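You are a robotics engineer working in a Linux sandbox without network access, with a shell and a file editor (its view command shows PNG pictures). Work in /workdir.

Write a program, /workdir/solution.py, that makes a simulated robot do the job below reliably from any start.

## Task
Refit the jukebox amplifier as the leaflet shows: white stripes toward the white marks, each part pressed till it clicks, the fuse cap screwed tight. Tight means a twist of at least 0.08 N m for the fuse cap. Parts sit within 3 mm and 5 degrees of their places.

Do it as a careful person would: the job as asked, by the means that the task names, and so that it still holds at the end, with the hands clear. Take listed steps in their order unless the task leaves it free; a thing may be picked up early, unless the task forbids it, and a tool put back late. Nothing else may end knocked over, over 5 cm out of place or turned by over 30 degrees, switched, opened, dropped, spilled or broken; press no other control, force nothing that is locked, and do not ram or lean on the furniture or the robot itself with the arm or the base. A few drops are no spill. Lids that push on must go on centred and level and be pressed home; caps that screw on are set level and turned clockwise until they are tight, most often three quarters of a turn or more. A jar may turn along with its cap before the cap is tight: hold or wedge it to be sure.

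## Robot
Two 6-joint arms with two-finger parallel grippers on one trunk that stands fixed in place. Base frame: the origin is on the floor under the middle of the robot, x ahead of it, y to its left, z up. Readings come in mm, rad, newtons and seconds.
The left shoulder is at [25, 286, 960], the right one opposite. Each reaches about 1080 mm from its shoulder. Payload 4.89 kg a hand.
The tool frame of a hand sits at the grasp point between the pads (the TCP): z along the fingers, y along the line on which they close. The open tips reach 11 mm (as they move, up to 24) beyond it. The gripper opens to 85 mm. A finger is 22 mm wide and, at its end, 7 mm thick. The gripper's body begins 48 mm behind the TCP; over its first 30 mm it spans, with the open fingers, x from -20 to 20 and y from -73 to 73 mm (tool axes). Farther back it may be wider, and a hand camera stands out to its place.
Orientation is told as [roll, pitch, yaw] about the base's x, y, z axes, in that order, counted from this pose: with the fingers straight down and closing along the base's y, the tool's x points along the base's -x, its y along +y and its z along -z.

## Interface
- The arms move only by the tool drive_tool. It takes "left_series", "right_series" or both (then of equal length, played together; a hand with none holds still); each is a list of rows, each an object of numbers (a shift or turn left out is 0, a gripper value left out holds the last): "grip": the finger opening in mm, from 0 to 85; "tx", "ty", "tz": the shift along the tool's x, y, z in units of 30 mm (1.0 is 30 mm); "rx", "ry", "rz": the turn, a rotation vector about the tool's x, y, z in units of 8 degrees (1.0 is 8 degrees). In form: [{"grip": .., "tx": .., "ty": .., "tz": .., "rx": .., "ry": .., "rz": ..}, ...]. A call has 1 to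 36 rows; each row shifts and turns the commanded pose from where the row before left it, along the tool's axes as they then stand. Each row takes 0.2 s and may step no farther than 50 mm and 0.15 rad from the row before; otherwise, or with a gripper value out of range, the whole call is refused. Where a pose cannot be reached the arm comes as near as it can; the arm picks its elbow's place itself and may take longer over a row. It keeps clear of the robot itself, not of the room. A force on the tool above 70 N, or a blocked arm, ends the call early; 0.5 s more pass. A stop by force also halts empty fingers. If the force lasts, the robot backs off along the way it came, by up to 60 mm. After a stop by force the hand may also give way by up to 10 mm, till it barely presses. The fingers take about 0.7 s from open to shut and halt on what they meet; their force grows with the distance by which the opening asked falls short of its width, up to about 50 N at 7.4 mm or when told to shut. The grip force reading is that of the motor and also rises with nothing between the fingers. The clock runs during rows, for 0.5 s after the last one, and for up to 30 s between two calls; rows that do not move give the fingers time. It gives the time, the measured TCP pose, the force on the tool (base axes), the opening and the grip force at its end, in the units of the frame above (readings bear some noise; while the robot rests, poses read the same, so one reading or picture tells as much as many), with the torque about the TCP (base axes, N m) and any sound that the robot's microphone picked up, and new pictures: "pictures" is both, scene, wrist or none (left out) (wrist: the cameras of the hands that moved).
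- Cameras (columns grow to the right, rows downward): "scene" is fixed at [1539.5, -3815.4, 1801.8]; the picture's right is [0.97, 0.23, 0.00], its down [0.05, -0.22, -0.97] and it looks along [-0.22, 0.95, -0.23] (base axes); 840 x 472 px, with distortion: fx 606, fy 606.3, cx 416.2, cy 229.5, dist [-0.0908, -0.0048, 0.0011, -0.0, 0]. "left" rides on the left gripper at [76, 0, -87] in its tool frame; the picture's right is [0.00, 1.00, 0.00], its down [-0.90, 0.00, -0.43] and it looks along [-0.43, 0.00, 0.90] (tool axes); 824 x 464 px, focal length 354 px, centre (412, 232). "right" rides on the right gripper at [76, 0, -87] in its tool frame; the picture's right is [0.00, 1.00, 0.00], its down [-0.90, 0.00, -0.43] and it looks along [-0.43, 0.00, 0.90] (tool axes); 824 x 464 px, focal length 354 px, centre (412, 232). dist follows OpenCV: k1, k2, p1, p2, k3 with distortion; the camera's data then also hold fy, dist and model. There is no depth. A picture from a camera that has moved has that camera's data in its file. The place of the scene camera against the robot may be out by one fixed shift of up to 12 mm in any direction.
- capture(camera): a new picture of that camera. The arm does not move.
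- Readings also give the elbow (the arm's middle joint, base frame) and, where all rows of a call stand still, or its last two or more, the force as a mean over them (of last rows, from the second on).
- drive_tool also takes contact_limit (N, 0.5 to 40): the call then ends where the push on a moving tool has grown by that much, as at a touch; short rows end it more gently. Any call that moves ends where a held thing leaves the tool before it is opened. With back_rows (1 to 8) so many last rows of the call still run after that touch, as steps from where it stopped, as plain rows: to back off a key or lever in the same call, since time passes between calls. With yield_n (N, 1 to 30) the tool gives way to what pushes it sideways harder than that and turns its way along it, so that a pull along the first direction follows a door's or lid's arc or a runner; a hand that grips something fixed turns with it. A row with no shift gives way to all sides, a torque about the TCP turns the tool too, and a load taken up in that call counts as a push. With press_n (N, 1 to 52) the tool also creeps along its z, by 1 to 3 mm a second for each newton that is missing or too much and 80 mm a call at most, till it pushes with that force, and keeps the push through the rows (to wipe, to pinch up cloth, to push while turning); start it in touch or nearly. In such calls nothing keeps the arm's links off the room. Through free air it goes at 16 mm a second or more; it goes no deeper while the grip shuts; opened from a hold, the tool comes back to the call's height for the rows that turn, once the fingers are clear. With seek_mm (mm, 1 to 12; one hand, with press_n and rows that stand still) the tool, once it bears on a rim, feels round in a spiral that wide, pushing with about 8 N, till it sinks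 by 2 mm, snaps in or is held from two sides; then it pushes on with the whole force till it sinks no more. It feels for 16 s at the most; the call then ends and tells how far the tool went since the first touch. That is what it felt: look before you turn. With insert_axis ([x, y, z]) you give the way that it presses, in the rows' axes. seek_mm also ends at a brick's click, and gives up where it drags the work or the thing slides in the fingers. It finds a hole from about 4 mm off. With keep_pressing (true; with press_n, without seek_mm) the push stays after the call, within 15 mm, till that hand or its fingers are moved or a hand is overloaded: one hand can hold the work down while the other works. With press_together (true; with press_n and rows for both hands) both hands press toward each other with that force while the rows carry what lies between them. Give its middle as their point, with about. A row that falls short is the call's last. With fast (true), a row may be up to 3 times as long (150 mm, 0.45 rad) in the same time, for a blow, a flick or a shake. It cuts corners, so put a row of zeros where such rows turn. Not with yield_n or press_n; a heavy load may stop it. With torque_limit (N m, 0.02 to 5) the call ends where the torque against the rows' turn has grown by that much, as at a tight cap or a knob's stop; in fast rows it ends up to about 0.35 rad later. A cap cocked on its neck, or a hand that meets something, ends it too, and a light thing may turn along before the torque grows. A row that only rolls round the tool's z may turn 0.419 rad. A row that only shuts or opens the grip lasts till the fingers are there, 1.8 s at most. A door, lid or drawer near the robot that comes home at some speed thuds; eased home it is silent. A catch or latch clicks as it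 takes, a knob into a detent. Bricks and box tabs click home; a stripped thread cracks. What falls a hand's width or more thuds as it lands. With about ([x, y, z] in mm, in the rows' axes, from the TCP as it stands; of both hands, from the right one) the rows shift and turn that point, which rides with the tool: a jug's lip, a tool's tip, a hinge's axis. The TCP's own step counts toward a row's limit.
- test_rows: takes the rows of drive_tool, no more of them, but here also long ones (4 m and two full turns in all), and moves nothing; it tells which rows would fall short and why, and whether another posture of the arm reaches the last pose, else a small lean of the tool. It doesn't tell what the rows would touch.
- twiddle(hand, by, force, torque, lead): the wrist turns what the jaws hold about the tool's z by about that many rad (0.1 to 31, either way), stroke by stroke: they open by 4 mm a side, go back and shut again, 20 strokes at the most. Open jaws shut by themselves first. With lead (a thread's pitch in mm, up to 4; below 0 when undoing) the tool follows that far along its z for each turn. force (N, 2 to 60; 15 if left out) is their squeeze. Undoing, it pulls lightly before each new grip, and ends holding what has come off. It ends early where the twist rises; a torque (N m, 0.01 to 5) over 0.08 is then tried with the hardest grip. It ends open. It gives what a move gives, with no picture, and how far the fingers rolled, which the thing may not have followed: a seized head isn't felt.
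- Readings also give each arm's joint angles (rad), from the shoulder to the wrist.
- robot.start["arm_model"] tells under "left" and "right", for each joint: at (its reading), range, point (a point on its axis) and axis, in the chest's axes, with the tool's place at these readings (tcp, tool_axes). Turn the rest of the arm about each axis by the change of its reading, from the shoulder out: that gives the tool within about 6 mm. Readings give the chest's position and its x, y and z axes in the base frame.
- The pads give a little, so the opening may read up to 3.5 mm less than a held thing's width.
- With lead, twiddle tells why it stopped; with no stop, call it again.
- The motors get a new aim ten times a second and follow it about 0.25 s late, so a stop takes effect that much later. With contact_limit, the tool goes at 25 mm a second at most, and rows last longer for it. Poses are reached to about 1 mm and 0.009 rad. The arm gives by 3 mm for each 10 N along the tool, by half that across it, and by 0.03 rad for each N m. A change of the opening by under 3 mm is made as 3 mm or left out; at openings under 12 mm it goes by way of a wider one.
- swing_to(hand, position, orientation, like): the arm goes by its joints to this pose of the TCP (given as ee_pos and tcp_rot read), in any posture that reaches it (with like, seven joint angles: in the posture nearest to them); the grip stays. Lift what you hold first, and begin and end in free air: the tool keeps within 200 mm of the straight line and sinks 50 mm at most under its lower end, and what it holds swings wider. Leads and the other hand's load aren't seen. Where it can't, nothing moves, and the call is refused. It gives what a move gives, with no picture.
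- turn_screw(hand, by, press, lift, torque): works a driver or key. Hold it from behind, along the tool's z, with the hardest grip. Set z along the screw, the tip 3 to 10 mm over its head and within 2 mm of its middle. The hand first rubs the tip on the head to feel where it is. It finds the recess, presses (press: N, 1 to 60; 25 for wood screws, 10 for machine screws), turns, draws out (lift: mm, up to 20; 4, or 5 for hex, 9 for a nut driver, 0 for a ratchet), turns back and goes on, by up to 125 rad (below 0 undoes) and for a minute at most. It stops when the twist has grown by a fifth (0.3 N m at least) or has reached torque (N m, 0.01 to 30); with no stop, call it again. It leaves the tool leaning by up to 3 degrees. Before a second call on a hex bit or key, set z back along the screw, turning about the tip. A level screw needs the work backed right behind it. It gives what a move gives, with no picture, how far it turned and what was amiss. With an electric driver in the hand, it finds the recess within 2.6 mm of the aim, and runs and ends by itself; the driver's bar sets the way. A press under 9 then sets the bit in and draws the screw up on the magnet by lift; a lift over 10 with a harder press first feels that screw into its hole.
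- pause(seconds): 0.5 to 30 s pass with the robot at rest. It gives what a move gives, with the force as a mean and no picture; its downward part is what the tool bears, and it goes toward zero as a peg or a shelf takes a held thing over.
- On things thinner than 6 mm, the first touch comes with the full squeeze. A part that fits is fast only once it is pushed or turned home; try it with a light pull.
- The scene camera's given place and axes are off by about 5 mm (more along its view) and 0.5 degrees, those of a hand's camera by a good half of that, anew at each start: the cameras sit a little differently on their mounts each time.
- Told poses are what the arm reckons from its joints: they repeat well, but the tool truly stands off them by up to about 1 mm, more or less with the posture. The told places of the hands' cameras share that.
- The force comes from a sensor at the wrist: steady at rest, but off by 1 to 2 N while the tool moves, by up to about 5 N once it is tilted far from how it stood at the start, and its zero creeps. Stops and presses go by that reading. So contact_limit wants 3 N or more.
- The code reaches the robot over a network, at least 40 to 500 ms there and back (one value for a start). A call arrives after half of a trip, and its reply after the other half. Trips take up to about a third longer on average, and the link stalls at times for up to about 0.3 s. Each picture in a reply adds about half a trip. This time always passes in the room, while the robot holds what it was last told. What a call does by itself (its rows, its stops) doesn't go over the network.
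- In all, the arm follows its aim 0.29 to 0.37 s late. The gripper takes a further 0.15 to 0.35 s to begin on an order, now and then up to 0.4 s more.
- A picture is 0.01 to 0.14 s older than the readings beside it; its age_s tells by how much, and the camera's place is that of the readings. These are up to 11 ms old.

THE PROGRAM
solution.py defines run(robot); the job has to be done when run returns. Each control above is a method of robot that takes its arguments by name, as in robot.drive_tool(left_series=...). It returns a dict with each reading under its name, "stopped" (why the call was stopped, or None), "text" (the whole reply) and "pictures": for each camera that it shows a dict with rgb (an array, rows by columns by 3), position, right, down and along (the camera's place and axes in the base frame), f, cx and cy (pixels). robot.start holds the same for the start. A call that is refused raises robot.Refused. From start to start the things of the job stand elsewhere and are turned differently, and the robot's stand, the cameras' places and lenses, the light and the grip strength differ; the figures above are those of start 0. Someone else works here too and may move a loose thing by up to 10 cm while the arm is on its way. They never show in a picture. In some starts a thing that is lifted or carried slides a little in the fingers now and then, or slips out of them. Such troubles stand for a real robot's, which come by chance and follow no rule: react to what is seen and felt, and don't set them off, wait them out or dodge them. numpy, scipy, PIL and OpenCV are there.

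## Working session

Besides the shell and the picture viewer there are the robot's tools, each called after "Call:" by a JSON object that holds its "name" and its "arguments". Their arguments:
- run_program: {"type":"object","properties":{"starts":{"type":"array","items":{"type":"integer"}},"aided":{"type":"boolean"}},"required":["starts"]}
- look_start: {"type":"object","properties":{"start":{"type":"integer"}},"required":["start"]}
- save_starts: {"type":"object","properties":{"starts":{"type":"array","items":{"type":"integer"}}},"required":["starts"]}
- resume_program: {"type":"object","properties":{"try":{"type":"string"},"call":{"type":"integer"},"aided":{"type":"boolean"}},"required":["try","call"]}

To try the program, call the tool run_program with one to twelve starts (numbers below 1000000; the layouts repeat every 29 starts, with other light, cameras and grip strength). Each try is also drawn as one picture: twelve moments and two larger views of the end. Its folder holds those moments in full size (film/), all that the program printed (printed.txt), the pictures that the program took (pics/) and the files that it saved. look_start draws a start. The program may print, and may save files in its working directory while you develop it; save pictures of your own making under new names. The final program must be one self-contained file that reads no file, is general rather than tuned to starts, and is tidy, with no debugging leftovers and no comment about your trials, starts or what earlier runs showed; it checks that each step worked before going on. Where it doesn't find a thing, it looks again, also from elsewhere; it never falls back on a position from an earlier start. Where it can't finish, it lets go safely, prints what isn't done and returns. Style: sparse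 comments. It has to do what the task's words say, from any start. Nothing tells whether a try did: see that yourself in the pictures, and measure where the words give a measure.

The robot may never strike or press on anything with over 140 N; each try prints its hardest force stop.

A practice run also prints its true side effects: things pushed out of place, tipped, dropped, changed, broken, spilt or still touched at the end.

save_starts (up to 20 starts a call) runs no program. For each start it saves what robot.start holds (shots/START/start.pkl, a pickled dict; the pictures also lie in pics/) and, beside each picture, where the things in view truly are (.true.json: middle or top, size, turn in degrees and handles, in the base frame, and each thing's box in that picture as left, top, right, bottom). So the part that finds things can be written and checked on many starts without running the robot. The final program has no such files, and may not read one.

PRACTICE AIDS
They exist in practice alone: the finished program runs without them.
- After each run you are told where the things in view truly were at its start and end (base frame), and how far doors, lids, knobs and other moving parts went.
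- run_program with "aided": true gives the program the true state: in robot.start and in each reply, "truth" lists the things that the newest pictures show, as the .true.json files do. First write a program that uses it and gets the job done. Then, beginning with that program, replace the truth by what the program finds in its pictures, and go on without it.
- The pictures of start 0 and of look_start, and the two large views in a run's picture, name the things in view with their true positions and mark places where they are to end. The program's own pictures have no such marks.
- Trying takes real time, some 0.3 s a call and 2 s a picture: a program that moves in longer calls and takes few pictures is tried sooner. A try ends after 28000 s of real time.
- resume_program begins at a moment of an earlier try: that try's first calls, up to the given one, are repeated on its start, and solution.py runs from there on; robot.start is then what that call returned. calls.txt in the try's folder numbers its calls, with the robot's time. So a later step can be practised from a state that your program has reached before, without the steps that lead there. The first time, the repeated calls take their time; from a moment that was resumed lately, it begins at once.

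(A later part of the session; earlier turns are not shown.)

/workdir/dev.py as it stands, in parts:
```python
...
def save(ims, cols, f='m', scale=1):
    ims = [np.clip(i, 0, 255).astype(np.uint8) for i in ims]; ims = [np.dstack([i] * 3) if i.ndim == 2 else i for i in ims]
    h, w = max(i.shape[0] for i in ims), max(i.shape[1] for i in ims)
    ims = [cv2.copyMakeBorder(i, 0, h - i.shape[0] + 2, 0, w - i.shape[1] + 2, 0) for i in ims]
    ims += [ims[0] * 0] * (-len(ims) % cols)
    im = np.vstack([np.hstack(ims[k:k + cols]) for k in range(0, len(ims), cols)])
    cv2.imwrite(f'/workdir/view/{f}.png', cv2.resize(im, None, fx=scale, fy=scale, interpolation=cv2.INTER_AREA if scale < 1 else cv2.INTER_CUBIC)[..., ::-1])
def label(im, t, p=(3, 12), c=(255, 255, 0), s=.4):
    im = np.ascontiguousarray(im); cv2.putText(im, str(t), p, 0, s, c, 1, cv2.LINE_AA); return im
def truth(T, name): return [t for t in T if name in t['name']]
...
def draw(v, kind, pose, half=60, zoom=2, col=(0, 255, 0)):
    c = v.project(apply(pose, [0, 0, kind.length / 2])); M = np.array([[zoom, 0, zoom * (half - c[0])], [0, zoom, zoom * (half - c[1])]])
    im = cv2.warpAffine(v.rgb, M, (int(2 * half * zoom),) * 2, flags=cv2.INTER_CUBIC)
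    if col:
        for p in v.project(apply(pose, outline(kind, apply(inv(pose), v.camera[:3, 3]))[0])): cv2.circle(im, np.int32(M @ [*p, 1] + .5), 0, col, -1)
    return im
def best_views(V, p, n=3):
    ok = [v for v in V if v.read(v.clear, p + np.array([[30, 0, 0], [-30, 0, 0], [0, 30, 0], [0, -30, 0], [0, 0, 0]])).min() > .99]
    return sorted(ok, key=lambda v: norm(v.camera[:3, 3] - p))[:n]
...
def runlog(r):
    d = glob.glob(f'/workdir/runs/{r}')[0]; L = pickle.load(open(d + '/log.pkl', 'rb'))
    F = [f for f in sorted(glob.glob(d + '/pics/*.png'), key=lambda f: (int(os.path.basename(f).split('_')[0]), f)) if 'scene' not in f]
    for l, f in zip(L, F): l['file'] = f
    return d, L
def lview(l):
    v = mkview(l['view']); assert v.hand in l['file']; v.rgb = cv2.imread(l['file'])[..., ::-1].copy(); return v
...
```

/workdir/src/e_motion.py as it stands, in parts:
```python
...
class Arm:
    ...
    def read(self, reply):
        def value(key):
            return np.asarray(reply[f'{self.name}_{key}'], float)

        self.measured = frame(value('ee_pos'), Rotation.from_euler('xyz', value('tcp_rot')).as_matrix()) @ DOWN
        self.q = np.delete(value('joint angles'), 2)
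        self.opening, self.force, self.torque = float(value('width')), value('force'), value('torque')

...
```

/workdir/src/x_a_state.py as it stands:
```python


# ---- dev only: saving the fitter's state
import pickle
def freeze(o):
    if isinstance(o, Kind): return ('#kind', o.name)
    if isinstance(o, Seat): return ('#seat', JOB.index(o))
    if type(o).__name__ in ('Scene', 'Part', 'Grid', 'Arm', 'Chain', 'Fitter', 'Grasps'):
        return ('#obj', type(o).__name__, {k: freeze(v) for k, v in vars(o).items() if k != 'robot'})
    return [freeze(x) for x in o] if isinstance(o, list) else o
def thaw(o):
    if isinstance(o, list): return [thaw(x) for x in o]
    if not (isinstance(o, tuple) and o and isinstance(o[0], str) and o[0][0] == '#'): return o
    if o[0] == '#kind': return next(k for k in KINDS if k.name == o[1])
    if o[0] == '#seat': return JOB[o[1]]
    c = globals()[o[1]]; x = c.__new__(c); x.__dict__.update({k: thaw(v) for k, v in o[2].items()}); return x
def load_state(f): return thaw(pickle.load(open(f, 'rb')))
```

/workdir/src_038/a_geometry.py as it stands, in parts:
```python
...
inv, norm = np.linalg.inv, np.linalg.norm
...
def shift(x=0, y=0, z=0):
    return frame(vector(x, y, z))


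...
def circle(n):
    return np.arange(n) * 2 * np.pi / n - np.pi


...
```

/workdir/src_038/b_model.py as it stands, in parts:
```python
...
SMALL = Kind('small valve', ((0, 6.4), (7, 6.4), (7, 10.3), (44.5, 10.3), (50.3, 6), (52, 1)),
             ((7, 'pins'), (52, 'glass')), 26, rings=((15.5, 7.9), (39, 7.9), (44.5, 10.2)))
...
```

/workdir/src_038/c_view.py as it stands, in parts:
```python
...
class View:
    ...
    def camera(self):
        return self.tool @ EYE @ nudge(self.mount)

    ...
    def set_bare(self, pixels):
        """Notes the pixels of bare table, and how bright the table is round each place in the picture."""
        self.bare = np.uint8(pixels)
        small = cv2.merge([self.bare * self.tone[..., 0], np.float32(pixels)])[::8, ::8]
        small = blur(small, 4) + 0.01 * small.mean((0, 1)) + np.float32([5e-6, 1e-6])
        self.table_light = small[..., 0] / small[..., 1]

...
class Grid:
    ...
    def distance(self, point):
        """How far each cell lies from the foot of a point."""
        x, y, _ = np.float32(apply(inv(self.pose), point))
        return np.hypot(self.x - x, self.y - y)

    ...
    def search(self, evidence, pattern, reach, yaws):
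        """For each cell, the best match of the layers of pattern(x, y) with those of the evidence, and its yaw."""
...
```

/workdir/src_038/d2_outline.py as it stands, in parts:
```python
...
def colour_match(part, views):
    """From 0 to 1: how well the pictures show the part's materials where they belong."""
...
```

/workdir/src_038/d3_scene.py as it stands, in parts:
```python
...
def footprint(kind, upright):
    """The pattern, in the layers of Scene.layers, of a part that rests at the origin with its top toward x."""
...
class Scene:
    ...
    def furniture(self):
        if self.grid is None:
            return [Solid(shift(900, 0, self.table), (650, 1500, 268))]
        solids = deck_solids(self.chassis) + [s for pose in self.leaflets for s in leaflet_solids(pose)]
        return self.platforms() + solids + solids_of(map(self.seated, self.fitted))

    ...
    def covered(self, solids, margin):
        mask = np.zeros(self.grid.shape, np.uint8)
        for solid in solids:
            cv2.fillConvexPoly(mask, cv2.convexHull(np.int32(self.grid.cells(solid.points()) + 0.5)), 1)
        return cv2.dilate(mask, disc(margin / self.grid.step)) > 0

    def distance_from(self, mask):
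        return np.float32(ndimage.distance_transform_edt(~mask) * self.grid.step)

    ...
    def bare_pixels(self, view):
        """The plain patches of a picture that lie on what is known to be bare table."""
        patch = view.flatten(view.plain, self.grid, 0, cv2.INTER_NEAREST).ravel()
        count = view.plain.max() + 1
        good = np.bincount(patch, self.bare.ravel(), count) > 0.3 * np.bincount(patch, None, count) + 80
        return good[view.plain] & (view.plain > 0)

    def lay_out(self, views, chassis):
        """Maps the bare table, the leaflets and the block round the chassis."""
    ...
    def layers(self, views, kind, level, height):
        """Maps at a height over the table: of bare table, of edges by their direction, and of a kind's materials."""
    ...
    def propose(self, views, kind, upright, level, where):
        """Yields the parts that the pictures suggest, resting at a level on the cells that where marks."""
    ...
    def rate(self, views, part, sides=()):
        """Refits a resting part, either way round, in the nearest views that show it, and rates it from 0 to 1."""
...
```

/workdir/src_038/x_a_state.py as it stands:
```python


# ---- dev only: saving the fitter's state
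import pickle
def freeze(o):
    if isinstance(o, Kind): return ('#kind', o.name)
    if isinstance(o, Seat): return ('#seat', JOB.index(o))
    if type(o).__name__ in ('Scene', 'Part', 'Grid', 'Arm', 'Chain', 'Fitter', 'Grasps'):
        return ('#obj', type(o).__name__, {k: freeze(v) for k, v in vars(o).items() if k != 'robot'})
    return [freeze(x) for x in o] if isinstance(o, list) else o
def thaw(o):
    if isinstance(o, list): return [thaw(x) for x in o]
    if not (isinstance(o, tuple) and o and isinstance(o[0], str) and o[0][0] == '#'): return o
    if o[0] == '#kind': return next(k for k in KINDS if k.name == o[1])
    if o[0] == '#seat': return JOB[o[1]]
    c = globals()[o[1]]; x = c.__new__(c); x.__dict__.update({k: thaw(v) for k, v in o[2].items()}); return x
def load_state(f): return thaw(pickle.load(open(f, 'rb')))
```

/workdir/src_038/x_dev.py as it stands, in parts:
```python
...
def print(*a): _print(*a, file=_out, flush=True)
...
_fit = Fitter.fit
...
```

```bash
cd /workdir && cat src/d3_scene.py
```

```text
# ---------------------------------------------------------------- the scene

CLUTTER_TOP = 26
LIKELY = 0.3    # the rating from which a part counts as seen


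def rectangle(x, y, half_x, half_y):
    outside = np.maximum(np.abs(x) - half_x, np.abs(y) - half_y)
    return (outside < 0) * (outside > -40) - 1.0 * ((outside > 0) & (outside < 25))


def footprint(kind, upright):
    """The pattern, in the layers of Scene.layers, of a part that rests at the origin with its top toward x."""
    def pattern(x, y):
        z, step = x + kind.length / 2, np.hypot(x[0, 1] - x[0, 0], y[0, 1] - y[0, 0])
        depth = np.minimum(kind.radius(z) - np.abs(y), kind.length / 2 - np.abs(x))
        if upright:
            depth = kind.girth - np.hypot(x, y)
        gx, gy = slope(np.clip(np.float32(depth / step), -0.7, 0.7))
        edges = np.array([gx * gx - gy * gy, 2 * gx * gy]) * (z > kind.pins - 8 * upright - 2)
        zones = np.array([(depth > 0) & (kind.zone(z) == k) for k in range(len(kind.zones))])
        zones = zones / zones.sum((1, 2), keepdims=True) ** 0.5
        ring = (depth < -3) & (depth > -9)
        return [0.25 * ring / ring.sum(), *(1.5 * edges / np.hypot(*edges).sum()), *(zones / zones.sum())]
    return pattern


def lying(kind, place):
    """The pose of a part that lies with its middle over place, its top toward that frame's x."""
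    return place @ shift(z=kind.girth) @ turn(y=np.pi / 2) @ shift(z=-kind.length / 2)


def overlap(a, b):
    return gap_to_balls(a.balls(), b.balls()) < -0.6 * min(a.kind.girth, b.kind.girth)


class Scene:
    """What is known of the table and the things on it."""

    def __init__(self):
        self.table, self.chassis, self.block = USUAL_TABLE, None, None
        self.grid = self.bare = self.top = self.clutter = None
        self.leaflets, self.parts, self.fitted = [], [], []
        self.mistaken, self.bumps = [], []    # parts that proved false, and places where the fingers met something

    def bench(self):
        """The chassis frame, turned so that its y points away from the robot."""
        return self.chassis @ turn(z=np.pi * (self.chassis[:2, 1] @ self.chassis[:2, 3] < 0))

    def wanted(self, kind):
        return sum(seat.kind is kind for seat in JOB if seat not in self.fitted)

    def seated(self, seat):
        return Part(seat.kind, self.chassis @ seat.pose(), (seat.mouth - seat.z) * (seat.kind in (BULB, FUSE)))

    # What stands in the way

    def platforms(self):
        """The chassis box and the valve block."""
        boxes = ((self.chassis, (150, 95, DECK / 2)), (self.block, (93, 85.5, BLOCK_TOP / 2)))
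        return [Solid(pose @ shift(z=half[2]), half) for pose, half in boxes if pose is not None]

    def furniture(self):
        if self.grid is None:
            return [Solid(shift(900, 0, self.table), (650, 1500, 268))]
        solids = deck_solids(self.chassis) + [s for pose in self.leaflets for s in leaflet_solids(pose)]
        return self.platforms() + solids + solids_of(map(self.seated, self.fitted))

    def loose_gaps(self, balls, ignore=()):
        gaps = gap_to_solids(balls, solids_of(part for part in self.parts if part not in ignore))
        if self.clutter is None:
            return gaps
        aside = sample(self.clutter, self.grid.cells(balls[..., :3]))
        above = balls[..., 2] - self.table - CLUTTER_TOP
        away = np.where((aside > 0) & (above > 0), np.hypot(aside, above), np.maximum(aside, above))
        return np.minimum(gaps, (away - balls[..., 3]).min(-1))

    def in_sight(self, eyes, point):
        """Whether no furniture stands between each eye and the point."""
        steps = np.arange(18, 300, 8)
        ray = point + unit(eyes - point)[..., None, :] * steps[:, None]
        beyond = steps > norm(eyes - point, axis=-1)[..., None]
        return gap_to_solids(np.concatenate([ray, -1000.0 * beyond[..., None]], -1), self.furniture(), 3) > 2

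    # The map

    def covered(self, solids, margin):
        mask = np.zeros(self.grid.shape, np.uint8)
        for solid in solids:
            cv2.fillConvexPoly(mask, cv2.convexHull(np.int32(self.grid.cells(solid.points()) + 0.5)), 1)
        return cv2.dilate(mask, disc(margin / self.grid.step)) > 0

    def distance_from(self, mask):
        return np.float32(ndimage.distance_transform_edt(~mask) * self.grid.step)

    def map_clutter(self):
        """Notes how far each cell lies from things on the table that are neither parts nor furniture."""
        known = self.covered(self.furniture(), 10) | self.covered(solids_of(self.parts), 4)
        things = cv2.morphologyEx(np.uint8(self.top & ~self.bare & ~known), cv2.MORPH_OPEN, disc(3)) > 0
        self.clutter = self.distance_from(things) - self.distance_from(~things) + 1

    def bare_pixels(self, view):
        """The plain patches of a picture that lie on what is known to be bare table."""
        patch = view.flatten(view.plain, self.grid, 0, cv2.INTER_NEAREST).ravel()
        count = view.plain.max() + 1
        good = np.bincount(patch, self.bare.ravel(), count) > 0.3 * np.bincount(patch, None, count) + 80
        return good[view.plain] & (view.plain > 0)

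    def lay_out(self, views, chassis):
        """Maps the bare table, the leaflets and the block round the chassis."""
        self.chassis, self.table = chassis, chassis[2, 3]
        grid = self.grid = Grid(self.bench() @ shift(100, -20), 640, 400, 2)
        agreed = np.uint8(grid.vote(views, 0, lambda view: view.plain > 0) > 0.9)
        _, patches, sizes, _ = cv2.connectedComponentsWithStats(cv2.morphologyEx(agreed, cv2.MORPH_OPEN, disc(3)))
        self.bare = (patches > 0) & (sizes[patches, 4] * grid.step ** 2 > 20000)
        if not self.bare.any():
            raise Failed('the table does not show')
        shown = grid.vote(views, 0, lambda view: 1) > 0.5
        self.bare = shown & (grid.vote(views, 0, self.bare_pixels) > -0.9)
        sure = cv2.morphologyEx(agreed & self.bare, cv2.MORPH_OPEN, disc(3))
        self.top = cv2.fillConvexPoly(0 * sure, cv2.convexHull(cv2.findNonZero(sure)), 1) > 0

        behind = grid.y > 190
        yaws = np.arange(-12, 13, 1.5) * DEG
        match, yaw = grid.search([shown - 2.0 * self.bare], lambda x, y: rectangle(x, y, 212, 98), 260, yaws)
        self.leaflets = []
        for _ in range(2):
            self.leaflets.append(grid.peak(np.where(behind, match, -np.inf), yaw)[0])
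            behind = behind & (grid.distance(self.leaflets[-1][:3, 3]) > 420)
        self.find_block(views)
        self.map_clutter()

    def find_block(self, views):
        def top(x, y):
            pattern = rectangle(x, y, 92.5, 85)
            for hole_x, hole_y, radius, _ in itertools.chain(*BLOCK_HOLES.values()):
                pattern[np.hypot(x - hole_x, y - hole_y) < radius] = -3
            return pattern / np.abs(pattern).sum()

        pose, _ = self.grid.peak(*self.grid.search([self.grid.vote(views, BLOCK_TOP, wooden)], top, 160, circle(60)))
        close, yaws = Grid(pose, 180, 180, 1), np.arange(-5, 5.1, 0.5) * DEG
        pose, match = close.peak(*close.search([close.vote(views, BLOCK_TOP, wooden)], top, 130, yaws))
        self.block = pose if match > 0.45 else None

    def refresh(self, views, point):
        """Brings the map round a point up to date."""
        near, shown, bare = self.grid.distance(point) < 130, True, False
        for view in views:
            view.set_bare(self.bare_pixels(view))
            shown &= view.flatten(view.unhidden(self.furniture(), self.table), self.grid) > 0.99
            bare |= view.flatten(view.bare, self.grid) > 0
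        self.bare = np.where(near, bare | self.bare & ~shown, self.bare)

    def remove(self, part):
        self.parts.remove(part)
        self.bare |= self.covered(part.solids(), 4)

    # The parts

    def layers(self, views, kind, level, height):
        """Maps at a height over the table: of bare table, of edges by their direction, and of a kind's materials."""
        grid, fine = self.grid, Grid(self.grid.pose, self.grid.x.max(), self.grid.y.max(), self.grid.step / 2)
        bare, sums, total = 0, np.zeros((2 + len(kind.zones), *grid.shape), np.float32), 1e-3
        solids = [solid for solid in self.furniture() if solid.points()[:, 2].max() > self.table + level + 1]
        for view in views:
            eye = view.camera[:3, 3]
            above = float(eye[2] - self.table - height)
            weight = (above ** 2 * 300 / (grid.distance(eye) ** 2 + above ** 2) ** 1.5) ** 4
            weight *= view.flatten(view.unhidden(solids, self.table + height), grid, height)
            gx, gy = slope(view.flatten(view.tone[..., 0], fine, height))
            edges = [cv2.pyrDown(e / (gx * gx + gy * gy + 0.04 ** 2)) for e in (gx * gx - gy * gy, 2 * gx * gy)]
            tone = view.flatten(view.against_table(), grid, height)
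            sums += weight * np.array(edges + [likeness(tone, name) for _, name in kind.zones])
            bare, total = np.maximum(bare, view.flatten(view.bare, grid, height) * (weight > 1e-3)), total + weight
        return [bare, *(sums[:2] / total), *(sums[2:] / total * (1 - bare))]

    def propose(self, views, kind, upright, level, where):
        """Yields the parts that the pictures suggest, resting at a level on the cells that where marks."""
        layers = self.layers(views, kind, level, level + (kind.length if upright else kind.girth))
        match, yaw = self.grid.search(layers, footprint(kind, upright), max(kind.length / 2, kind.girth) + 14,
                                      [0] if upright else circle(36))
        match[~where] = 0
        for _ in range(self.wanted(kind) + 2):
            place, best = self.grid.peak(match, yaw)
            if best < (0.6 if level else 1):
                break
            match[self.grid.distance(place[:3, 3]) < 0.2 * kind.length + kind.girth] = 0
            place = shift(z=level) @ place
            yield Part(kind, place if upright else lying(kind, place))

    def rate(self, views, part, sides=()):
        """Refits a resting part, either way round, in the nearest views that show it, and rates it from 0 to 1."""
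        kind, points = part.kind, part.balls()[:, :3]
        views = [view for view in views
                 if view.read(view.clear, points).mean() > 0.8 and self.in_sight(view.camera[:3, 3], part.centre)]
        views = sorted(views, key=lambda view: norm(view.camera[:3, 3] - part.centre))[:3]
        if not views:
            return 0
        two_way = kind is SHIELD or part.lies and kind in (SMALL, COVER, KNOB, FUSE_CAP)
        ways = [part.pose] + [part.turned_over()] * two_way
        fits = [fit_part(kind, views, pose, (3, 0.1, 1.5) if part.lies else (2.5, 0.02, 0.7), part.sunk) for pose in ways]
        if part.lies:
            fits += [fit_part(kind, views, frame(side * np.cross(UP, pose[:3, 2])) @ pose, (1.2, 0.06, 0.8))
                     for pose, _ in fits for side in sides]
        part.pose, edges = max(fits, key=lambda fit: fit[1] + 0.08 * right_way_round(kind, views, fit[0]))
        return edges * (0.7 if part.sunk else colour_match(part, views) ** 0.5)

    def still_there(self, view, part):
        """Rates from 0 to 1 how well one more view shows a part where it was seen."""
        view.set_bare(self.bare_pixels(view))
        pose, edges = fit_part(part.kind, [view], part.pose, (2, 0.03, 0.3), part.sunk)
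        there = Part(part.kind, pose)
        return edges * (norm(there.centre - part.centre) < 3.5) * (0.7 if part.sunk else colour_match(there, [view]) ** 0.5)

    def find_parts(self, views):
        """Takes stock of the parts that are not fitted yet."""
        for view in views:
            view.set_bare(self.bare_pixels(view))
        table = (self.distance_from(self.top) < 20) & ~self.bare & ~self.covered(self.furniture(), 4)
        self.parts = []

        def accept(guesses):
            rated = [(self.rate(views, part), part) for part in guesses]
            for rating, part in sorted(rated, key=lambda r: -r[0] * (r[1].kind.length * r[1].kind.girth) ** 0.25):
                known_false = any(p.kind is part.kind and norm(p.centre - part.centre) < 8 for p in self.mistaken)
                taken = any(overlap(part, other) for other in self.parts)
                if rating > LIKELY and part.kind in missing() and not (known_false or taken):
                    self.parts.append(part)

        def missing():
            return [kind for kind in KINDS if sum(part.kind is kind for part in self.parts) < self.wanted(kind)]

        holes = [Part(kind, self.block @ shift(x, y, z), BLOCK_TOP - z) for kind in missing()
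                 for x, y, _, z in BLOCK_HOLES.get(kind, ()) if self.block is not None]
        accept(holes + [part for kind in missing() if kind is not FUSE
                        for part in self.propose(views, kind, kind.flat, 0, table)])
        seat = JOB[len(self.fitted)]
        if all(part.kind is not seat.kind for part in self.parts):
            accept(self.strays(views, seat, table))
        self.map_clutter()

    def strays(self, views, seat, table):
        """Yields guesses for a part that has been left in its seat, or has fallen."""
        home = self.seated(seat)
        for height in (0, 3, 6):
            yield Part(seat.kind, shift(z=height) @ home.pose, max(home.sunk - height, 0))
        for view in views:
            view.bare = view.bare | cv2.morphologyEx(np.uint8(green(view) | wooden(view)), cv2.MORPH_OPEN, disc(4))
        taken = self.covered(self.furniture()[len(self.platforms()):], 4)
        tops = [(2 * box.half[2], (self.distance_from(~self.covered([box], 0)) > 12) & ~taken) for box in self.platforms()]
        for level, where in [(0, table)] + tops:
            for upright in (False, True) if seat.kind in (KNOB, FUSE_CAP, COVER, SHIELD) else (False,):
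                yield from self.propose(views, seat.kind, upright, level, where)
```

```bash
cd /workdir && cat src/d1_chassis.py; cat > t/q2.py <<'E'
from dev import *
d,L=runlog('039_start58')
P=np.array([930,-291,740.]); ims=[]
for l in L:
    if l['tag'][-1:] in (('find_chassis',),('take_stock',)) and l['n']<385:
        v=lview(l)
        if v.read(v.clear,P[None])[0]>.99 and len(ims)<12:
            ims.append(label(draw(v,SMALL,shift(*P)@shift(z=-26),60,2,None),'%d d%.0f'%(l['n'],norm(v.camera[:3,3]-P))))
save(ims,4)
E
./py t/q2.py
```

```text
# ---------------------------------------------------------------- finding the chassis

SOCKETS = ([(vector(x, y, 66.2), 8, 8.75, 1.4) for x, y in OCTAL_SOCKETS]
           + [(vector(x, y, 62.1), 9, 5.9, 0.8) for x, y in SMALL_SOCKETS])


def green(view):
    light, red, blue = cv2.split(view.tone)
    return (red < -0.06) & (red > -0.35) & (blue < 0.03) & (blue > -0.18) & (light > 4.1)


def wooden(view):
    light, red, blue = cv2.split(view.tone)
    return (red - blue > 0.15) & (red > 0) & (red < 0.5) & (light > 4.2)


def spot_chassis(views, table):
    """The rough pose of the chassis, by its green deck, and how well that matches."""
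    def deck(x, y):
        outside = np.maximum(np.abs(x) - 150, np.abs(y) - 95)
        pattern = (outside < 0) - 0.5 * ((outside > 10) & (outside < 40))
        pattern[(np.abs(np.abs(x) - 105) < 35) & (np.abs(y - 60) < 25)] = -2
        for (sx, sy, _), _, ring, _ in SOCKETS:
            pattern[np.hypot(x - sx, y - sy) < 2 * ring] = -3
        return pattern / np.abs(pattern).sum()

    grid = Grid(shift(650, 0, table), 650, 1000, 5)
    return grid.peak(*grid.search([grid.vote(views, DECK + 6, green)], deck, 230, circle(120)))


def sight_sockets(view, chassis, reach):
    """The (place on the chassis, pixel) of each socket whose ring of holes shows within reach of its place."""
    sightings = []
    for centre, holes, ring, hole in SOCKETS:
        pose = chassis @ frame(centre)
        area, stamp = (Grid(pose, ring * 1.3 + extra, ring * 1.3 + extra, 0.25) for extra in (reach, 0))
        if view.flatten(view.clear, stamp).min() < 1:
            continue
        angles = (np.arange(holes)[:, None, None] + 0.5) * 2 * np.pi / holes
        distance = np.hypot(stamp.x - ring * np.cos(angles), stamp.y - ring * np.sin(angles)).min(0)
        pixel = norm(view.camera[:3, 3] - pose[:3, 3]) / view.focal
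        pattern = blur(np.float32(distance > hole), 0.6 * pixel / 0.25)
        match = cv2.matchTemplate(view.flatten(view.tone, area)[..., 0], pattern, cv2.TM_CCOEFF_NORMED)
        _, best, _, (i, j) = cv2.minMaxLoc(match)
        if best > 0.7 and 0 < min(i, j) and max(i, j) < len(match) - 1:
            fine = [(a - c) / (2 * (a + c - 2 * b)) for a, b, c in (match[j, i - 1:i + 2], match[j - 1:j + 2, i])]
            offset = (np.add((i, j), fine) - (len(match) - 1) / 2) * 0.25
            sightings.append((centre, view.project(apply(pose, [*offset, 0]))))
    return sightings


def calibrate(views, chassis):
    """Fits the chassis pose and corrects the cameras' mounts; gives the pose and the sightings that agree, by hand."""
    mounts = {view.hand: view.mount for view in views}

    def errors(x, seen):
        for k, mount in enumerate(mounts.values()):
            mount[:] = x[4 + 6 * k:10 + 6 * k]
        pose = chassis @ shift(*x[:3]) @ turn(z=x[3])
        misses = [view.project(apply(pose, places)) - pixels for view, places, pixels in seen]
        return np.r_[np.ravel(np.vstack(misses)), x[2] / 20, x[4:] / np.tile([6] * 3 + [0.02] * 3, len(mounts))]

    for reach in (13, 9, 3):
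        seen = [(view, *map(np.array, zip(*found))) for view in views if (found := sight_sockets(view, chassis, reach))]
        if not seen:
            raise Failed('the sockets do not show')
        fit = least_squares(errors, np.r_[np.zeros(4), *mounts.values()], args=(seen,), loss='soft_l1', f_scale=0.6,
                            x_scale='jac')
        hands = np.concatenate([[view.hand] * len(places) for view, places, _ in seen])
        good = norm(errors(fit.x, seen)[:2 * len(hands)].reshape(-1, 2), axis=1) < 1.2
        chassis = chassis @ shift(*fit.x[:3]) @ turn(z=fit.x[3])
    return chassis, {hand: good[hands == hand].sum() for hand in mounts}
```

View /workdir/view/m.png

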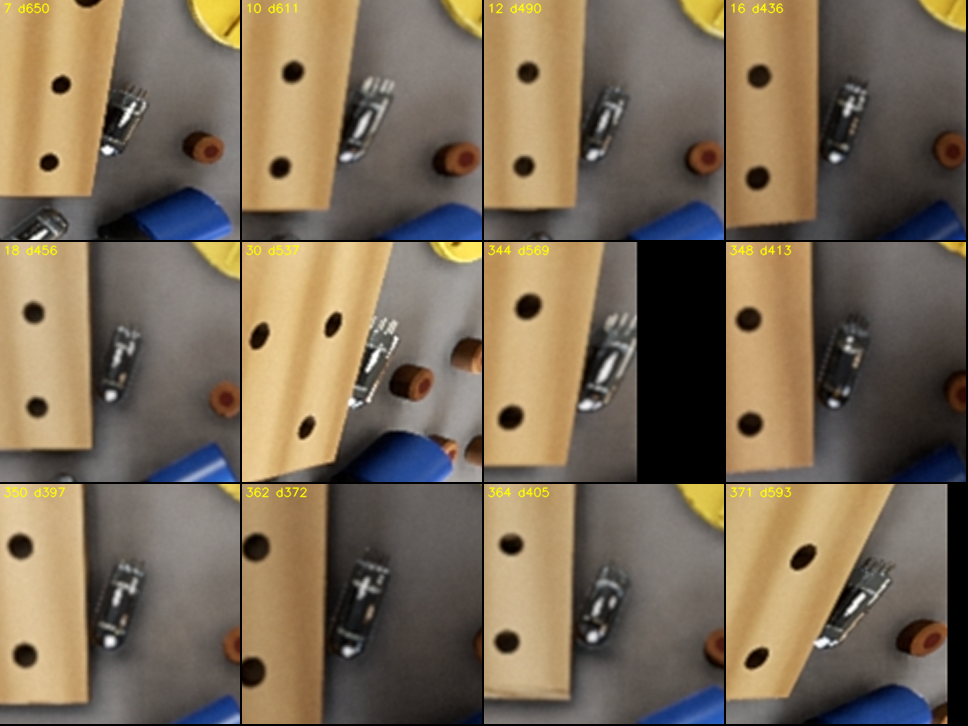

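```bash
cd /workdir && sed -n 1,178p src/c_view.py; grep -n "MATERIALS" -A14 src/b_model.py | head -40; grep -n "^SMALL" -A3 src/b_model.py; ls runs/039_start58/*.pkl
```

```text
# ---------------------------------------------------------------- pictures

def blur(image, sigma):
    return cv2.GaussianBlur(image, (0, 0), sigma)


def disc(radius):
    return cv2.getStructuringElement(cv2.MORPH_ELLIPSE, (2 * int(radius) + 1,) * 2)


def sample(image, pixels):
    """Reads a picture between its pixels; outside it is 0."""
    flat = pixels.reshape(-1, 2).astype(np.float32)
    padded = np.resize(flat, (len(flat) // 1000 + 1, 1000, 2))
    values = cv2.remap(image, padded, None, cv2.INTER_LINEAR).reshape((-1,) + image.shape[2:])
    return values[:len(flat)].reshape(pixels.shape[:-1] + image.shape[2:])


def tones(rgb):
    """Log brightness, and the log ratios of red and of blue to green."""
    red, green, blue = cv2.split(np.log(rgb.astype(np.float32) + 12))
    return cv2.merge([(red + green + blue) / 3, red - green, blue - green])


def slope(image):
    return cv2.Sobel(image, -1, 1, 0) / 8, cv2.Sobel(image, -1, 0, 1) / 8


def colour_cast(rgb):
    """The tint of a camera, from the smooth and nearly grey parts of a picture of the table."""
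    tone = blur(tones(rgb), 1.5)
    tints = tone[(np.hypot(*slope(tone[..., 0])) < 0.01) & (tone[..., 0] > 4.3), 1:]
    cast = np.zeros(2)
    for reach in (0.2, 0.1, 0.06):
        cast = np.median(tints[norm(tints - cast, axis=1) < reach], axis=0)
    return np.float32([0, *cast])


class View:
    """A hand camera's picture, with the pixels that the robot itself covers."""

    def __init__(self, picture, arm, arms):
        self.rgb, self.hand, self.tool = picture['rgb'], arm.name, arm.measured
        self.tools = {a.name: a.measured for a in arms}
        self.focal, self.centre = picture['f'], np.array([picture['cx'], picture['cy']]) - 0.5
        self.mount, self.cast = arm.mount, arm.cast
        self.robot_balls = np.vstack([a.balls(a.q, loaded=False) for a in arms])

    @property
    def camera(self):
        return self.tool @ EYE @ nudge(self.mount)

    def project(self, points, camera=None):
        p = apply(inv(self.camera if camera is None else camera), points)
        return p[..., :2] / np.maximum(p[..., 2:], 1e-3) * self.focal + self.centre

    def cover(self, balls):
        """The pixels that the spheres hide."""
        mask = np.zeros(self.rgb.shape[:2], np.uint8)
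        rim = vector(np.cos(circle(12)), np.sin(circle(12)), 0)
        for *centre, radius in placed(inv(self.camera), balls):
            ray = unit(centre)
            side = unit(np.cross(ray, [0.01, 1, 0]))
            p = centre + radius * 1.04 * rim @ np.array([side, np.cross(ray, side), ray])
            if p[:, 2].min() > 10:
                cv2.fillConvexPoly(mask, np.int32(p[:, :2] / p[:, 2:] * self.focal + self.centre + 0.5), 1)
        return mask

    def unhidden(self, solids, level):
        """1 where neither the robot nor a solid hides what lies at that height."""
        mask = self.clear.copy()
        for solid in solids:
            points = solid.points()
            points[:, 2] = np.maximum(points[:, 2], level)
            points = points[apply(inv(self.camera), points)[:, 2] > 20]
            if len(points):
                cv2.fillConvexPoly(mask, cv2.convexHull(np.int32(self.project(points))), 0)
        return mask

    @cached_property
    def clear(self):
        """1 where the robot is not in the way."""
        hidden = cv2.morphologyEx(self.cover(self.robot_balls + [0, 0, 0, 1.5]), cv2.MORPH_CLOSE, disc(12))
        return 1 - hidden.astype(np.float32)

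    @cached_property
    def tone(self):
        return blur(tones(self.rgb) - self.cast * (self.rgb.min(2, keepdims=True) < 250), 0.7)

    @cached_property
    def plain(self):
        """Numbers the smooth grey patches, which may be bare table."""
        light, red, blue = cv2.split(blur(self.tone, 1))
        grey = (np.abs(red) < 0.055) & (np.abs(blue) < 0.13) & (light > 3.9)
        mask = np.uint8(grey & (np.hypot(*slope(light)) < 0.02) & (self.clear > 0))
        return cv2.connectedComponents(cv2.morphologyEx(mask, cv2.MORPH_OPEN, disc(1)), None, 4, cv2.CV_16U)[1]

    def set_bare(self, pixels):
        """Notes the pixels of bare table, and how bright the table is round each place in the picture."""
        self.bare = np.uint8(pixels)
        small = cv2.merge([self.bare * self.tone[..., 0], np.float32(pixels)])[::8, ::8]
        small = blur(small, 4) + 0.01 * small.mean((0, 1)) + np.float32([5e-6, 1e-6])
        self.table_light = small[..., 0] / small[..., 1]

    def against_table(self):
        tone = blur(self.tone, 1)
        tone[..., 0] -= cv2.resize(self.table_light, self.bare.shape[::-1])
        return tone

    def read(self, image, points):
        return sample(image, self.project(points))

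    def flatten(self, image, grid, z=0, between_pixels=cv2.INTER_LINEAR):
        """An image as it falls on the cells of a grid at height z; 0 where they do not show."""
        plane = (inv(self.camera) @ grid.pose @ shift(*grid.corner, z))[:3, [0, 1, 3]] * [grid.step, grid.step, 1]
        lens = np.array([[self.focal, 0, self.centre[0]], [0, self.focal, self.centre[1]], [0, 0, 1]])
        flat = cv2.warpPerspective(image, lens @ plane, grid.shape[::-1], flags=between_pixels | cv2.WARP_INVERSE_MAP)
        rows, columns = np.ogrid[:grid.shape[0], :grid.shape[1]]
        flat[plane[2, 0] * columns < -plane[2, 1] * rows - plane[2, 2]] = 0
        return flat


class Grid:
    """Square cells round the origin of a frame, with columns along its x and rows along its y."""

    def __init__(self, pose, half_x, half_y, step):
        self.pose, self.step = pose, step
        xs, ys = (np.arange(-(h // step), h // step + 1, dtype=np.float32) * step for h in (half_x, half_y))
        self.x, self.y, self.corner, self.shape = xs[None], ys[:, None], np.array([xs[0], ys[0]]), (len(ys), len(xs))

    def point(self, row, column):
        return apply(self.pose, vector(self.x[0, column], self.y[row, 0], 0))

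    def cells(self, points):
        return (apply(inv(self.pose), points)[..., :2] - self.corner) / self.step

    def distance(self, point):
        """How far each cell lies from the foot of a point."""
        x, y, _ = np.float32(apply(inv(self.pose), point))
        return np.hypot(self.x - x, self.y - y)

    def local(self, yaw):
        """The cells' x and y in axes that are turned by yaw."""
        return self.x * np.cos(yaw) + self.y * np.sin(yaw), self.y * np.cos(yaw) - self.x * np.sin(yaw)

    def search(self, evidence, pattern, reach, yaws):
        """For each cell, the best match of the layers of pattern(x, y) with those of the evidence, and its yaw."""
        window = Grid(self.pose, reach, reach, self.step)
        layers = [np.asarray(layer, np.float32) for layer in evidence]
        best, best_yaw = np.full(self.shape, -np.inf, np.float32), np.zeros(self.shape, np.float32)
        for yaw in yaws:
            kernels = np.float32(pattern(*window.local(yaw))).reshape(-1, *window.shape)
            match = sum(cv2.filter2D(layer, -1, kernel, borderType=cv2.BORDER_CONSTANT)
                        for layer, kernel in zip(layers, kernels))
            best_yaw[match > best], best = yaw, np.maximum(best, match)
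        return best, best_yaw

    def peak(self, match, yaw):
        cell = np.unravel_index(match.argmax(), match.shape)
        return frame(self.point(*cell), self.pose[:3, :3]) @ turn(z=yaw[cell]), match[cell]

    def vote(self, views, z, test):
        """From -1 to 1: how far the views agree that the cells at height z lie in the pixels test(view)."""
        total, seen = 0, 1e-4
        for view in views:
            yes, clear = cv2.split(view.flatten(cv2.merge([view.clear * test(view), view.clear]), self, z))
            total, seen = total + 2 * yes - clear, seen + clear
        return total / seen


def aimed(target, direction, distance, roll):
    """Tool poses whose camera looks along direction and has the target clear of the fingers."""
    along = unit(direction)
    right = unit(np.cross(along, vector(np.cos(roll), np.sin(roll), 0)))
    camera = frame(target - along * np.reshape(distance, (-1, 1)), np.stack([right, np.cross(along, right), along], -1))
    return camera @ turn(x=-10 * DEG) @ inv(EYE)


96:MATERIALS = {'glass': ((-0.8, 0, 0), (0.5, 0.12, 0.12)), 'pins': ((-0.5, 0, 0), (0.7, 0.12, 0.12)),
97-             'metal': ((0.1, 0, 0), (0.55, 0.08, 0.08)), 'black': ((-1.6, 0, 0), (1.0, 0.15, 0.15)),
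98-             'blue': ((-0.45, -0.55, 0.55), (0.7, 0.3, 0.3)), 'brown': ((-1, 0.5, -0.25), (0.6, 0.25, 0.2)),
99-             'red': ((-0.9, 1.5, 0.05), (0.7, 0.7, 0.25)), 'cream': ((0.3, 0.02, -0.15), (0.5, 0.1, 0.18)),
100-             'brass': ((-0.3, 0.12, -0.4), (0.6, 0.2, 0.35)), 'steel': ((-0.3, 0.05, -0.1), (0.9, 0.2, 0.3))}
101-
102-
103-@dataclass(eq=False)
104-class Part:
105-    kind: Kind
106-    pose: np.ndarray
107-    sunk: float = 0     # how deep it stands in a hole
108-    stripe_seen: bool = False
109-
110-    @property
55:SMALL = Kind('small valve', ((0, 6.4), (7, 6.4), (7, 10.3), (44.5, 10.3), (50.3, 6), (52, 1)),
56-             ((7, 'pins'), (52, 'glass')), 26, rings=((15.5, 7.9), (39, 7.9), (44.5, 10.2)))
57-SHIELD = Kind('valve shield', ((0, 13.75), (58.5, 13.75), (60, 12.25)), ((60, 'metal'),), 30,
58-              rings=((0, 12.1), (58.5, 13.75), (60, 4.9)), dark=(0, 8.5))
--
80:SMALL_SOCKETS = ((-120, -64), (-65, -64), (-10, -64))
81-OCTAL_SOCKETS = ((0, 68), (-35, 0), (35, 0), (-105, 0))
82-JOB = ([Seat(BULB, 52, -66, 56, 64), Seat(FUSE, 112, -6, 54, 74),
83-        Seat(KNOB, 115, -64, 58, 72), Seat(COVER, 52, -66, 55, 82), Seat(FUSE_CAP, 112, -6, 66, 86)]
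runs/039_start58/log.pkl
runs/039_start58/state_0041_fit.pkl
runs/039_start58/state_0082_fit.pkl
runs/039_start58/state_0120_fit.pkl
runs/039_start58/state_0151_fit.pkl
runs/039_start58/state_0196_fit.pkl
runs/039_start58/state_0243_fit.pkl
runs/039_start58/state_0287_fit.pkl
runs/039_start58/state_0332_fit.pkl
```

```bash
cd /workdir && cat > t/q3.py <<'E'
from dev import *
d,L=runlog('039_start58')
F=load_state(sorted(glob.glob(d+'/state_*_fit.pkl'))[-1])[0]; S=F.scene
P=np.array([930,-291,740.])
for lo,hi in ((334,350),(352,364),(366,381)):
    V=[lview(l) for l in L if lo<=l['n']<=hi]
    S.lay_out(V,S.chassis)
    for v in V: v.set_bare(S.bare_pixels(v))
    table=(S.distance_from(S.top)<20)&~S.bare&~S.covered(S.furniture(),4)
    lay=S.layers(V,SMALL,0,SMALL.girth)
    match,yaw=S.grid.search(lay,footprint(SMALL,False),max(SMALL.length/2,SMALL.girth)+14,circle(36))
    near=S.grid.distance(P)<6
    print('match',match[near].max(),'where',table[near].mean(),'bare',S.bare[near].mean())
    for p in S.propose(V,SMALL,False,0,table):
        c=p.centre; r=S.rate(V,p); print('  ',c,'%.2f'%r,'col %.2f'%colour_match(p,best_views(V,p.centre)), norm(p.centre-P)<10)
E
./py t/q3.py
```

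```text
match 1.3682225 where 1.0 bare 0.0
   [640.69 -67.31 739.67] 0.29 col 0.64 False
   [587.25  94.01 739.67] 0.29 col 0.72 False
   [ 989.89 -125.95  739.67] 0.46 col 0.78 False
match 1.3645267 where 1.0 bare 0.0
   [640.68 -72.97 739.67] 0.26 col 0.73 False
   [588.66  89.77 739.67] 0.26 col 0.75 False
   [ 988.48 -121.71  739.67] 0.39 col 0.76 False
match 1.3898787 where 1.0 bare 0.0
   [612.98 235.38 739.67] 0.33 col 0.73 False
   [ 988.48 -124.54  739.67] 0.41 col 0.73 False
   [434.67 176.32 739.67] 0.27 col 0.81 False
```

```bash
cd /workdir && cat > t/q4.py <<'E'
from dev import *
d,L=runlog('039_start46'); ims=[]
for l in L:
    if 555<l['n']<575:
        T=[(t['centre'],t['tilt'],t['yaw']) for t in truth(l['truth'],'shield') if t['centre'][2]!=815]
        v=lview(l); print(l['n'],l['tag'][-1],v.hand,T,{h:(t[:3,3],t[:3,2],t[:3,1]) for h,t in v.tools.items()} if l['n']<566 else '')
        if l['n']<566: ims.append(label(v.rgb.copy(),'%d %s'%(l['n'],v.hand)))
save(ims,2,scale=.7)
E
./py t/q4.py; grep -nE "^ *5(5[6-9]|6[0-7])\b" runs/039_start46/calls.txt | cut -c1-260
```

```text
562 hand_over left [([504.0, 193.0, 829.0], 42, -13.0)] {'left': (array([514.2, 234.5, 804.7]), array([-0.22, -0.96, -0.19]), array([-0.97,  0.23, -0.02])), 'right': (array([489. , 141.2, 892.9]), array([ 0.17,  0.63, -0.75]), array([ 0.35, -0.76, -0.55]))}
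563 hand_over right [([504.0, 193.0, 829.0], 42, -13.0)] {'left': (array([514.2, 234.5, 804.7]), array([-0.22, -0.96, -0.19]), array([-0.97,  0.23, -0.02])), 'right': (array([489. , 141.2, 892.9]), array([ 0.17,  0.63, -0.75]), array([ 0.35, -0.76, -0.55]))}
570 take_stock left [([400.0, 77.0, 14.0], 90, -15.0)] 
572 take_stock left [([400.0, 77.0, 14.0], 90, -15.0)] 
556:556 1344.9 s drive_tool
557:557 1346.3 s drive_tool
558:558 1348.1 s drive_tool
559:559 1351.8 s drive_tool
560:560 1353.2 s drive_tool
561:561 1359.6 s drive_tool
562:562 1359.8 s capture
563:563 1360.1 s capture
564:564 1362.2 s drive_tool
565:565 1363.2 s drive_tool
566:566 1367.2 s drive_tool
567:567 1373.6 s drive_tool
```

View /workdir/view/m.png

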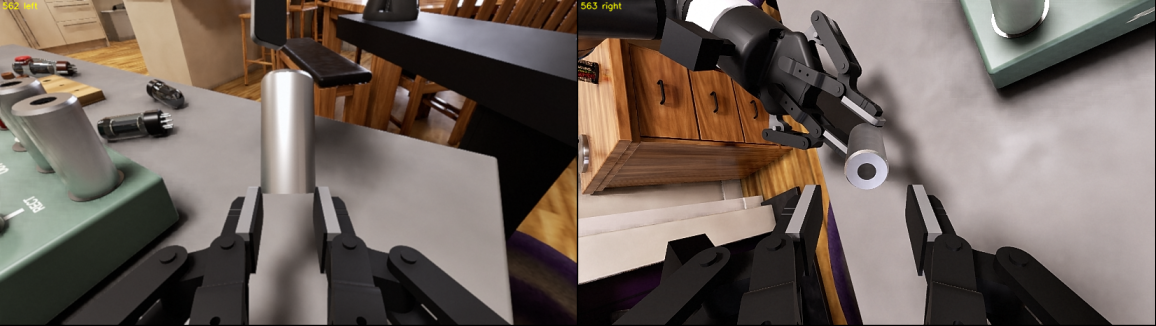

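```bash
cd /workdir && for f in $(grep -l "slipped out" runs/0[23]*/trace.txt); do echo "== $f"; grep -B4 "slipped out" $f | grep -E "hold #|left the|slipped|plan_pick|thud" | cut -c1-150; done | tail -90
```

```text
== runs/024_start23/trace.txt
 plan_pick #891-890 1s c 3.9 right p90 s25 w33 play 16
 hold #895-895 0s right w 32.8 foot [-24.9   0.   21.4] axis [57.3 -0.   0. ]
   #897 r {} z 944.3 F [0.9, 2.0, 0.7] w 0.0   stopped in row 8 (right hand): the held thing left the tool; the commanded pose is now the measured one
tall valve: the part slipped out
== runs/033_start15/trace.txt
   #191 r {'press_n': 10, 'seek_mm': 4} z 832.6 F [-0.4, 0.1, -0.5] w 0.0  [-3.2, 0.8, -5.5] stopped in row 5 (right hand): the held thing left the to
pilot bulb: the part slipped out
== runs/034_start11/trace.txt
 hold #687-687 0s right w 34.3 foot [62.5 -0.  42. ] axis [-55.3   0.  -14.8]
   #688 r {} z 798.2 F [-1.8, -1.5, -1.4] w 0.0   stopped in row 5 (right hand): the held thing left the tool; the commanded pose is now the measured 
capacitor: the part slipped out
== runs/034_start24/trace.txt
  hold #61-61 0s right w 10.4 foot [ 5.2  0.  43.3] axis [-15.5  -0.  -55.2]
   #64 r {} z 837.2 F [-0.1, 0.5, -1.1] w 0.0   stopped in row 6 (right hand): the held thing left the tool; the commanded pose is now the measured on
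pilot bulb: the part slipped out
== runs/034_start7/trace.txt
 plan_pick #743-742 0s c 1.1 right p105 s25 w33 play 16
 hold #747-747 0s right w 32.7 foot [-22.7  -0.    9.4] axis [55.4  0.  14.6]
tall valve: the part slipped out
== runs/038_start24/trace.txt
   #107 l {} z 841.0 F [-2.4, -2.2, -2.3] w 0.0 thud  stopped in row 1 (right hand): the held thing left the tool; the commanded pose is now the measu
pilot bulb: the part slipped out
== runs/038_start39/trace.txt
 plan_pick #367-366 2s c 5.8 right p105 s4 w21 play 5
 hold #371-371 0s right w 20.3 foot [-2.8  0.  18.8] axis [55.4 -0.  14.7]
   #372 r {} z 795.0 F [0.6, -1.0, 0.0] w 0.0   stopped in row 5 (right hand): the held thing left the tool; the commanded pose is now the measured on
small valve: the part slipped out
== runs/038_start41/trace.txt
 plan_pick #716-715 24s c 0.8 right p105 s42 w30 play 16
 hold #720-720 0s right w 29.9 foot [-40.2  -0.    8.4] axis [55.4  0.  14.7]
   #721 r {} z 798.6 F [1.3, 0.9, -0.4] w 0.0   stopped in row 5 (right hand): the held thing left the tool; the commanded pose is now the measured on
output valve: the part slipped out
== runs/039_start46/trace.txt
 hold #557-557 0s left w 28.4 foot [ 6.8  0.  21.5] axis [49.6 -0.  28.6]
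   #565 r {'contact_limit': 6} z 866.2 F [-1.2, -0.5, -1.6] w 43.2   stopped in row 2 (left hand): the held thing left the tool; the commanded pose is
valve shield: the part slipped out
== runs/039_start62/trace.txt
 hold #297-297 0s left w 24.9 foot [-0.3  0.  34.4] axis [ -0.2  -0.  -57.3]
   #301 l {} z 922.9 F [-0.5, -1.2, 1.3] w 0.0   stopped in row 4 (left hand): the held thing left the tool; the commanded pose is now the measured on
fuse cap: the part slipped out
 hold #480-480 0s left w 24.3 foot [ 0.2 -0.  35.5] axis [  0.1   0.  -57.3]
   #484 l {} z 918.8 F [1.0, -1.6, -1.5] w 0.0 thud   the held thing left the tool; the commanded 
fuse cap: the part slipped out
```

```bash
cd /workdir && for f in runs/03[3489]*/trace.txt; do echo -n "${f:5:12} "; awk '/===== lamp cover/{p=1} /===== fuse cap/{p=0} p' $f | grep -E "sockets|contact_limit': 3.5|seek_mm|lower #|press_n': 5|limit': 10" | sed -E "s/.*sockets.*err (\[[^]]*\]).*/err \1/; s/.*3\.5\} z ([0-9.]+).*/t \1/; s/.*seek_mm': 4\} z ([0-9.]+) F \[[^]]*\] w [0-9.]+ +(\[[^]]*\])? *(.{0,22}).*/seek \1 \2 \3/; s/.*lower.* z ([-0-9.]+) F.*/h \1/; s/.*0.2\} z ([0-9.]+).*/turn \1/; s/.*10\} z ([0-9.]+).*/pull \1/" | tr '\n' '|'; echo; done | cut -c1-220
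```

```text
033_start1/t err [-0.3 -0.7 -1.1]|t 834.6|seek 834.6 [0.0, 0.0, 0.0] it sank and bears agai|h 5.0|turn 832.9|pull 832.8|
033_start11/ err [-0.9 -0.6 -0.9]|t 835.3|seek 835.2 [-0.3, -0.1, 0.0] it sank and bears agai|h 5.5|turn 834.3|pull 834.4|
033_start15/ 
033_start19/ err [-1.   0.1  0.3]|t 839.0|seek 836.2 [-0.8, -0.2, -2.6] stopped in row 5 (righ|h 4.1|turn 835.0|pull 835.0|
033_start25/ err [ 0.3  1.4 -0.4]|t 835.2|seek 835.1 [0.1, 0.0, -0.1] stopped in row 5 (left|h 4.1|turn 834.2|pull 834.2|
033_start5/t err [ 1.1  3.2 -4.6]|t 838.2|seek 835.0 [0.4, 2.1, -3.3] stopped in row 5 (left|h -0.1|turn 833.7|pull 833.6|
033_start6/t err [-0.8 -1.3 -3.1]|t 834.2|seek 830.7 [0.1, -3.2, -3.4] stopped in row 5 (left|h 0.9|turn 829.6|pull 829.6|
033_start8/t err [ 0.2 -0.4 -0.4]|t 837.8|seek 836.6 [-1.0, -0.4, 0.0] stopped in row 5 (righ|h 4.2|turn 835.1|pull 835.1|
034_start11/ err [ 2.3 -1.7  0.2]|t 837.4|seek 834.0 [1.6, -1.7, -3.3] it sank and bears agai|h 6.7|turn 833.1|pull 833.0|
034_start14/ 
034_start15/ err [-1.1  0.3 -0.5]|t 837.8|seek 835.2 [0.2, 0.1, 0.0] it sank and bears agai|h 3.7|turn 834.1|pull 834.1|
034_start20/ err [-0.2  0.8 -2.1]|t 833.9|seek 834.0 [-1.4, 0.2, -2.5] stopped in row 5 (righ|h 1.3|turn 832.6|pull 832.6|
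034_start24/ err [-0.4  0.9 -1.2]|t 837.2|seek 834.7 [-1.0, 0.3, -2.5] it sank and bears agai|h 3.9|turn 833.4|pull 833.5|
034_start28/ err [ 0.1  0.4 -1.5]|t 839.3|seek 837.8 [0.8, 0.8, -0.5] None|h 3.0|turn 835.9|pull 835.9|
034_start3/t err [0.7 0.9 0.9]|t 835.6|seek 835.6 [0.2, 0.0, 0.0] stopped in row 5 (left|h 5.1|turn 834.6|pull 834.6|
034_start7/t err [0.1 0.7 0.6]|t 836.7|seek 836.1 [-0.2, -0.3, -0.6] None|h 3.9|turn 835.6|pull 835.6|
038_start14/ err [-0.6  0.3 -1.3]|t 835.2|seek 835.2 [0.0, 0.0, 0.0] it sank and bears agai|h 2.8|turn 833.8|pull 833.8|
038_start24/ err [ 0.5  0.4 -0.9]|t 837.7|seek 835.0 [-0.8, 0.5, -2.8] it sank and bears agai|h 4.9|turn 833.7|pull 833.7|
038_start28/ err [0.9 0.6 0.1]|t 836.3|seek 836.2 [-0.1, 0.2, -0.1] it sank and bears agai|h 5.0|turn 834.6|pull 834.6|
038_start3/t err [0.5 1.  0.2]|t 835.7|seek 835.8 [-1.1, 0.6, 0.2] it sank and bears agai|h 5.2|turn 834.6|pull 834.6|
038_start38/ err [ 0.4 -0.   1.1]|t 835.2|seek 835.0 [-0.3, 0.2, -0.2] it sank and bears agai|h 5.0|turn 833.6|pull 833.6|
038_start39/ err [-0.3  0.1  1.7]|t 836.3|seek 836.3 [0.1, 0.0, 0.0] it sank and bears agai|h 4.6|turn 835.2|pull 835.2|
038_start41/ err [ 0.2  0.8 -0.2]|t 835.9|seek 834.3 [1.2, 0.3, 0.2] it sank and bears agai|h 4.4|turn 833.1|pull 833.1|
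038_start42/ err [0.3 1.1 0.4]|t 837.9|seek 836.5 [0.1, 1.1, -0.5] None|h 4.8|turn 835.6|pull 835.6|
038_start52/ err [-0.4 -1.1 -1.3]|t 830.5|seek 830.2 [0.1, 0.0, -0.3] stopped in row 5 (left|h 1.9|turn 829.2|pull 829.3|
039_start45/ err [ 0.5  0.3 -0.6]|t 838.1|seek 835.2 [0.2, 0.7, -2.7] stopped in row 5 (left|h 2.9|turn 833.9|pull 833.9|
039_start46/ err [-0.   0.5 -0.2]|t 833.6|seek 833.4 [0.2, -0.2, -0.2] it sank and bears agai|h 4.5|turn 832.4|pull 832.5|
039_start47/ err [0.5 0.2 0.7]|t 837.4|seek 834.6 [-0.7, 0.8, -2.7] it sank and bears agai|h 5.2|turn 833.3|pull 833.4|
039_start50/ err [ 0.4 -0.   2.1]|t 835.1|seek 834.9 [0.1, -0.2, -0.2] stopped in row 5 (left|h 6.0|turn 834.1|pull 834.1|
039_start51/ err [-0.3  0.4  0.8]|t 835.7|seek 835.7 [0.2, 0.2, 0.1] stopped in row 5 (left|h 5.2|turn 834.3|pull 834.3|
039_start55/ err [ 0.6  0.8 -0.6]|t 835.3|seek 834.9 [-0.2, 0.1, -0.3] stopped in row 5 (left|h 3.9|turn 833.8|pull 833.8|
039_start56/ err [-0.6 -0.4  0.9]|t 835.6|seek 835.6 [0.1, -0.1, 0.0] stopped in row 5 (left|h 5.3|turn 834.4|pull 834.4|
039_start58/ err [-0.3 -0.2 -0.8]|t 834.7|seek 834.6 [-0.2, 0.1, 0.0] stopped in row 5 (left|h 4.1|turn 833.4|pull 833.4|
039_start60/ err [-0.5  0.2  0.9]|t 836.1|seek 836.0 [0.1, 0.1, -0.1] stopped in row 5 (left|h 4.8|turn 834.8|pull 834.8|
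039_start62/ err [-1.2  0.2  0.9]|t 833.4|seek 833.0 [-3.9, -1.9, -0.4] None|h 4.1|turn 831.7|pull 831.7|
```

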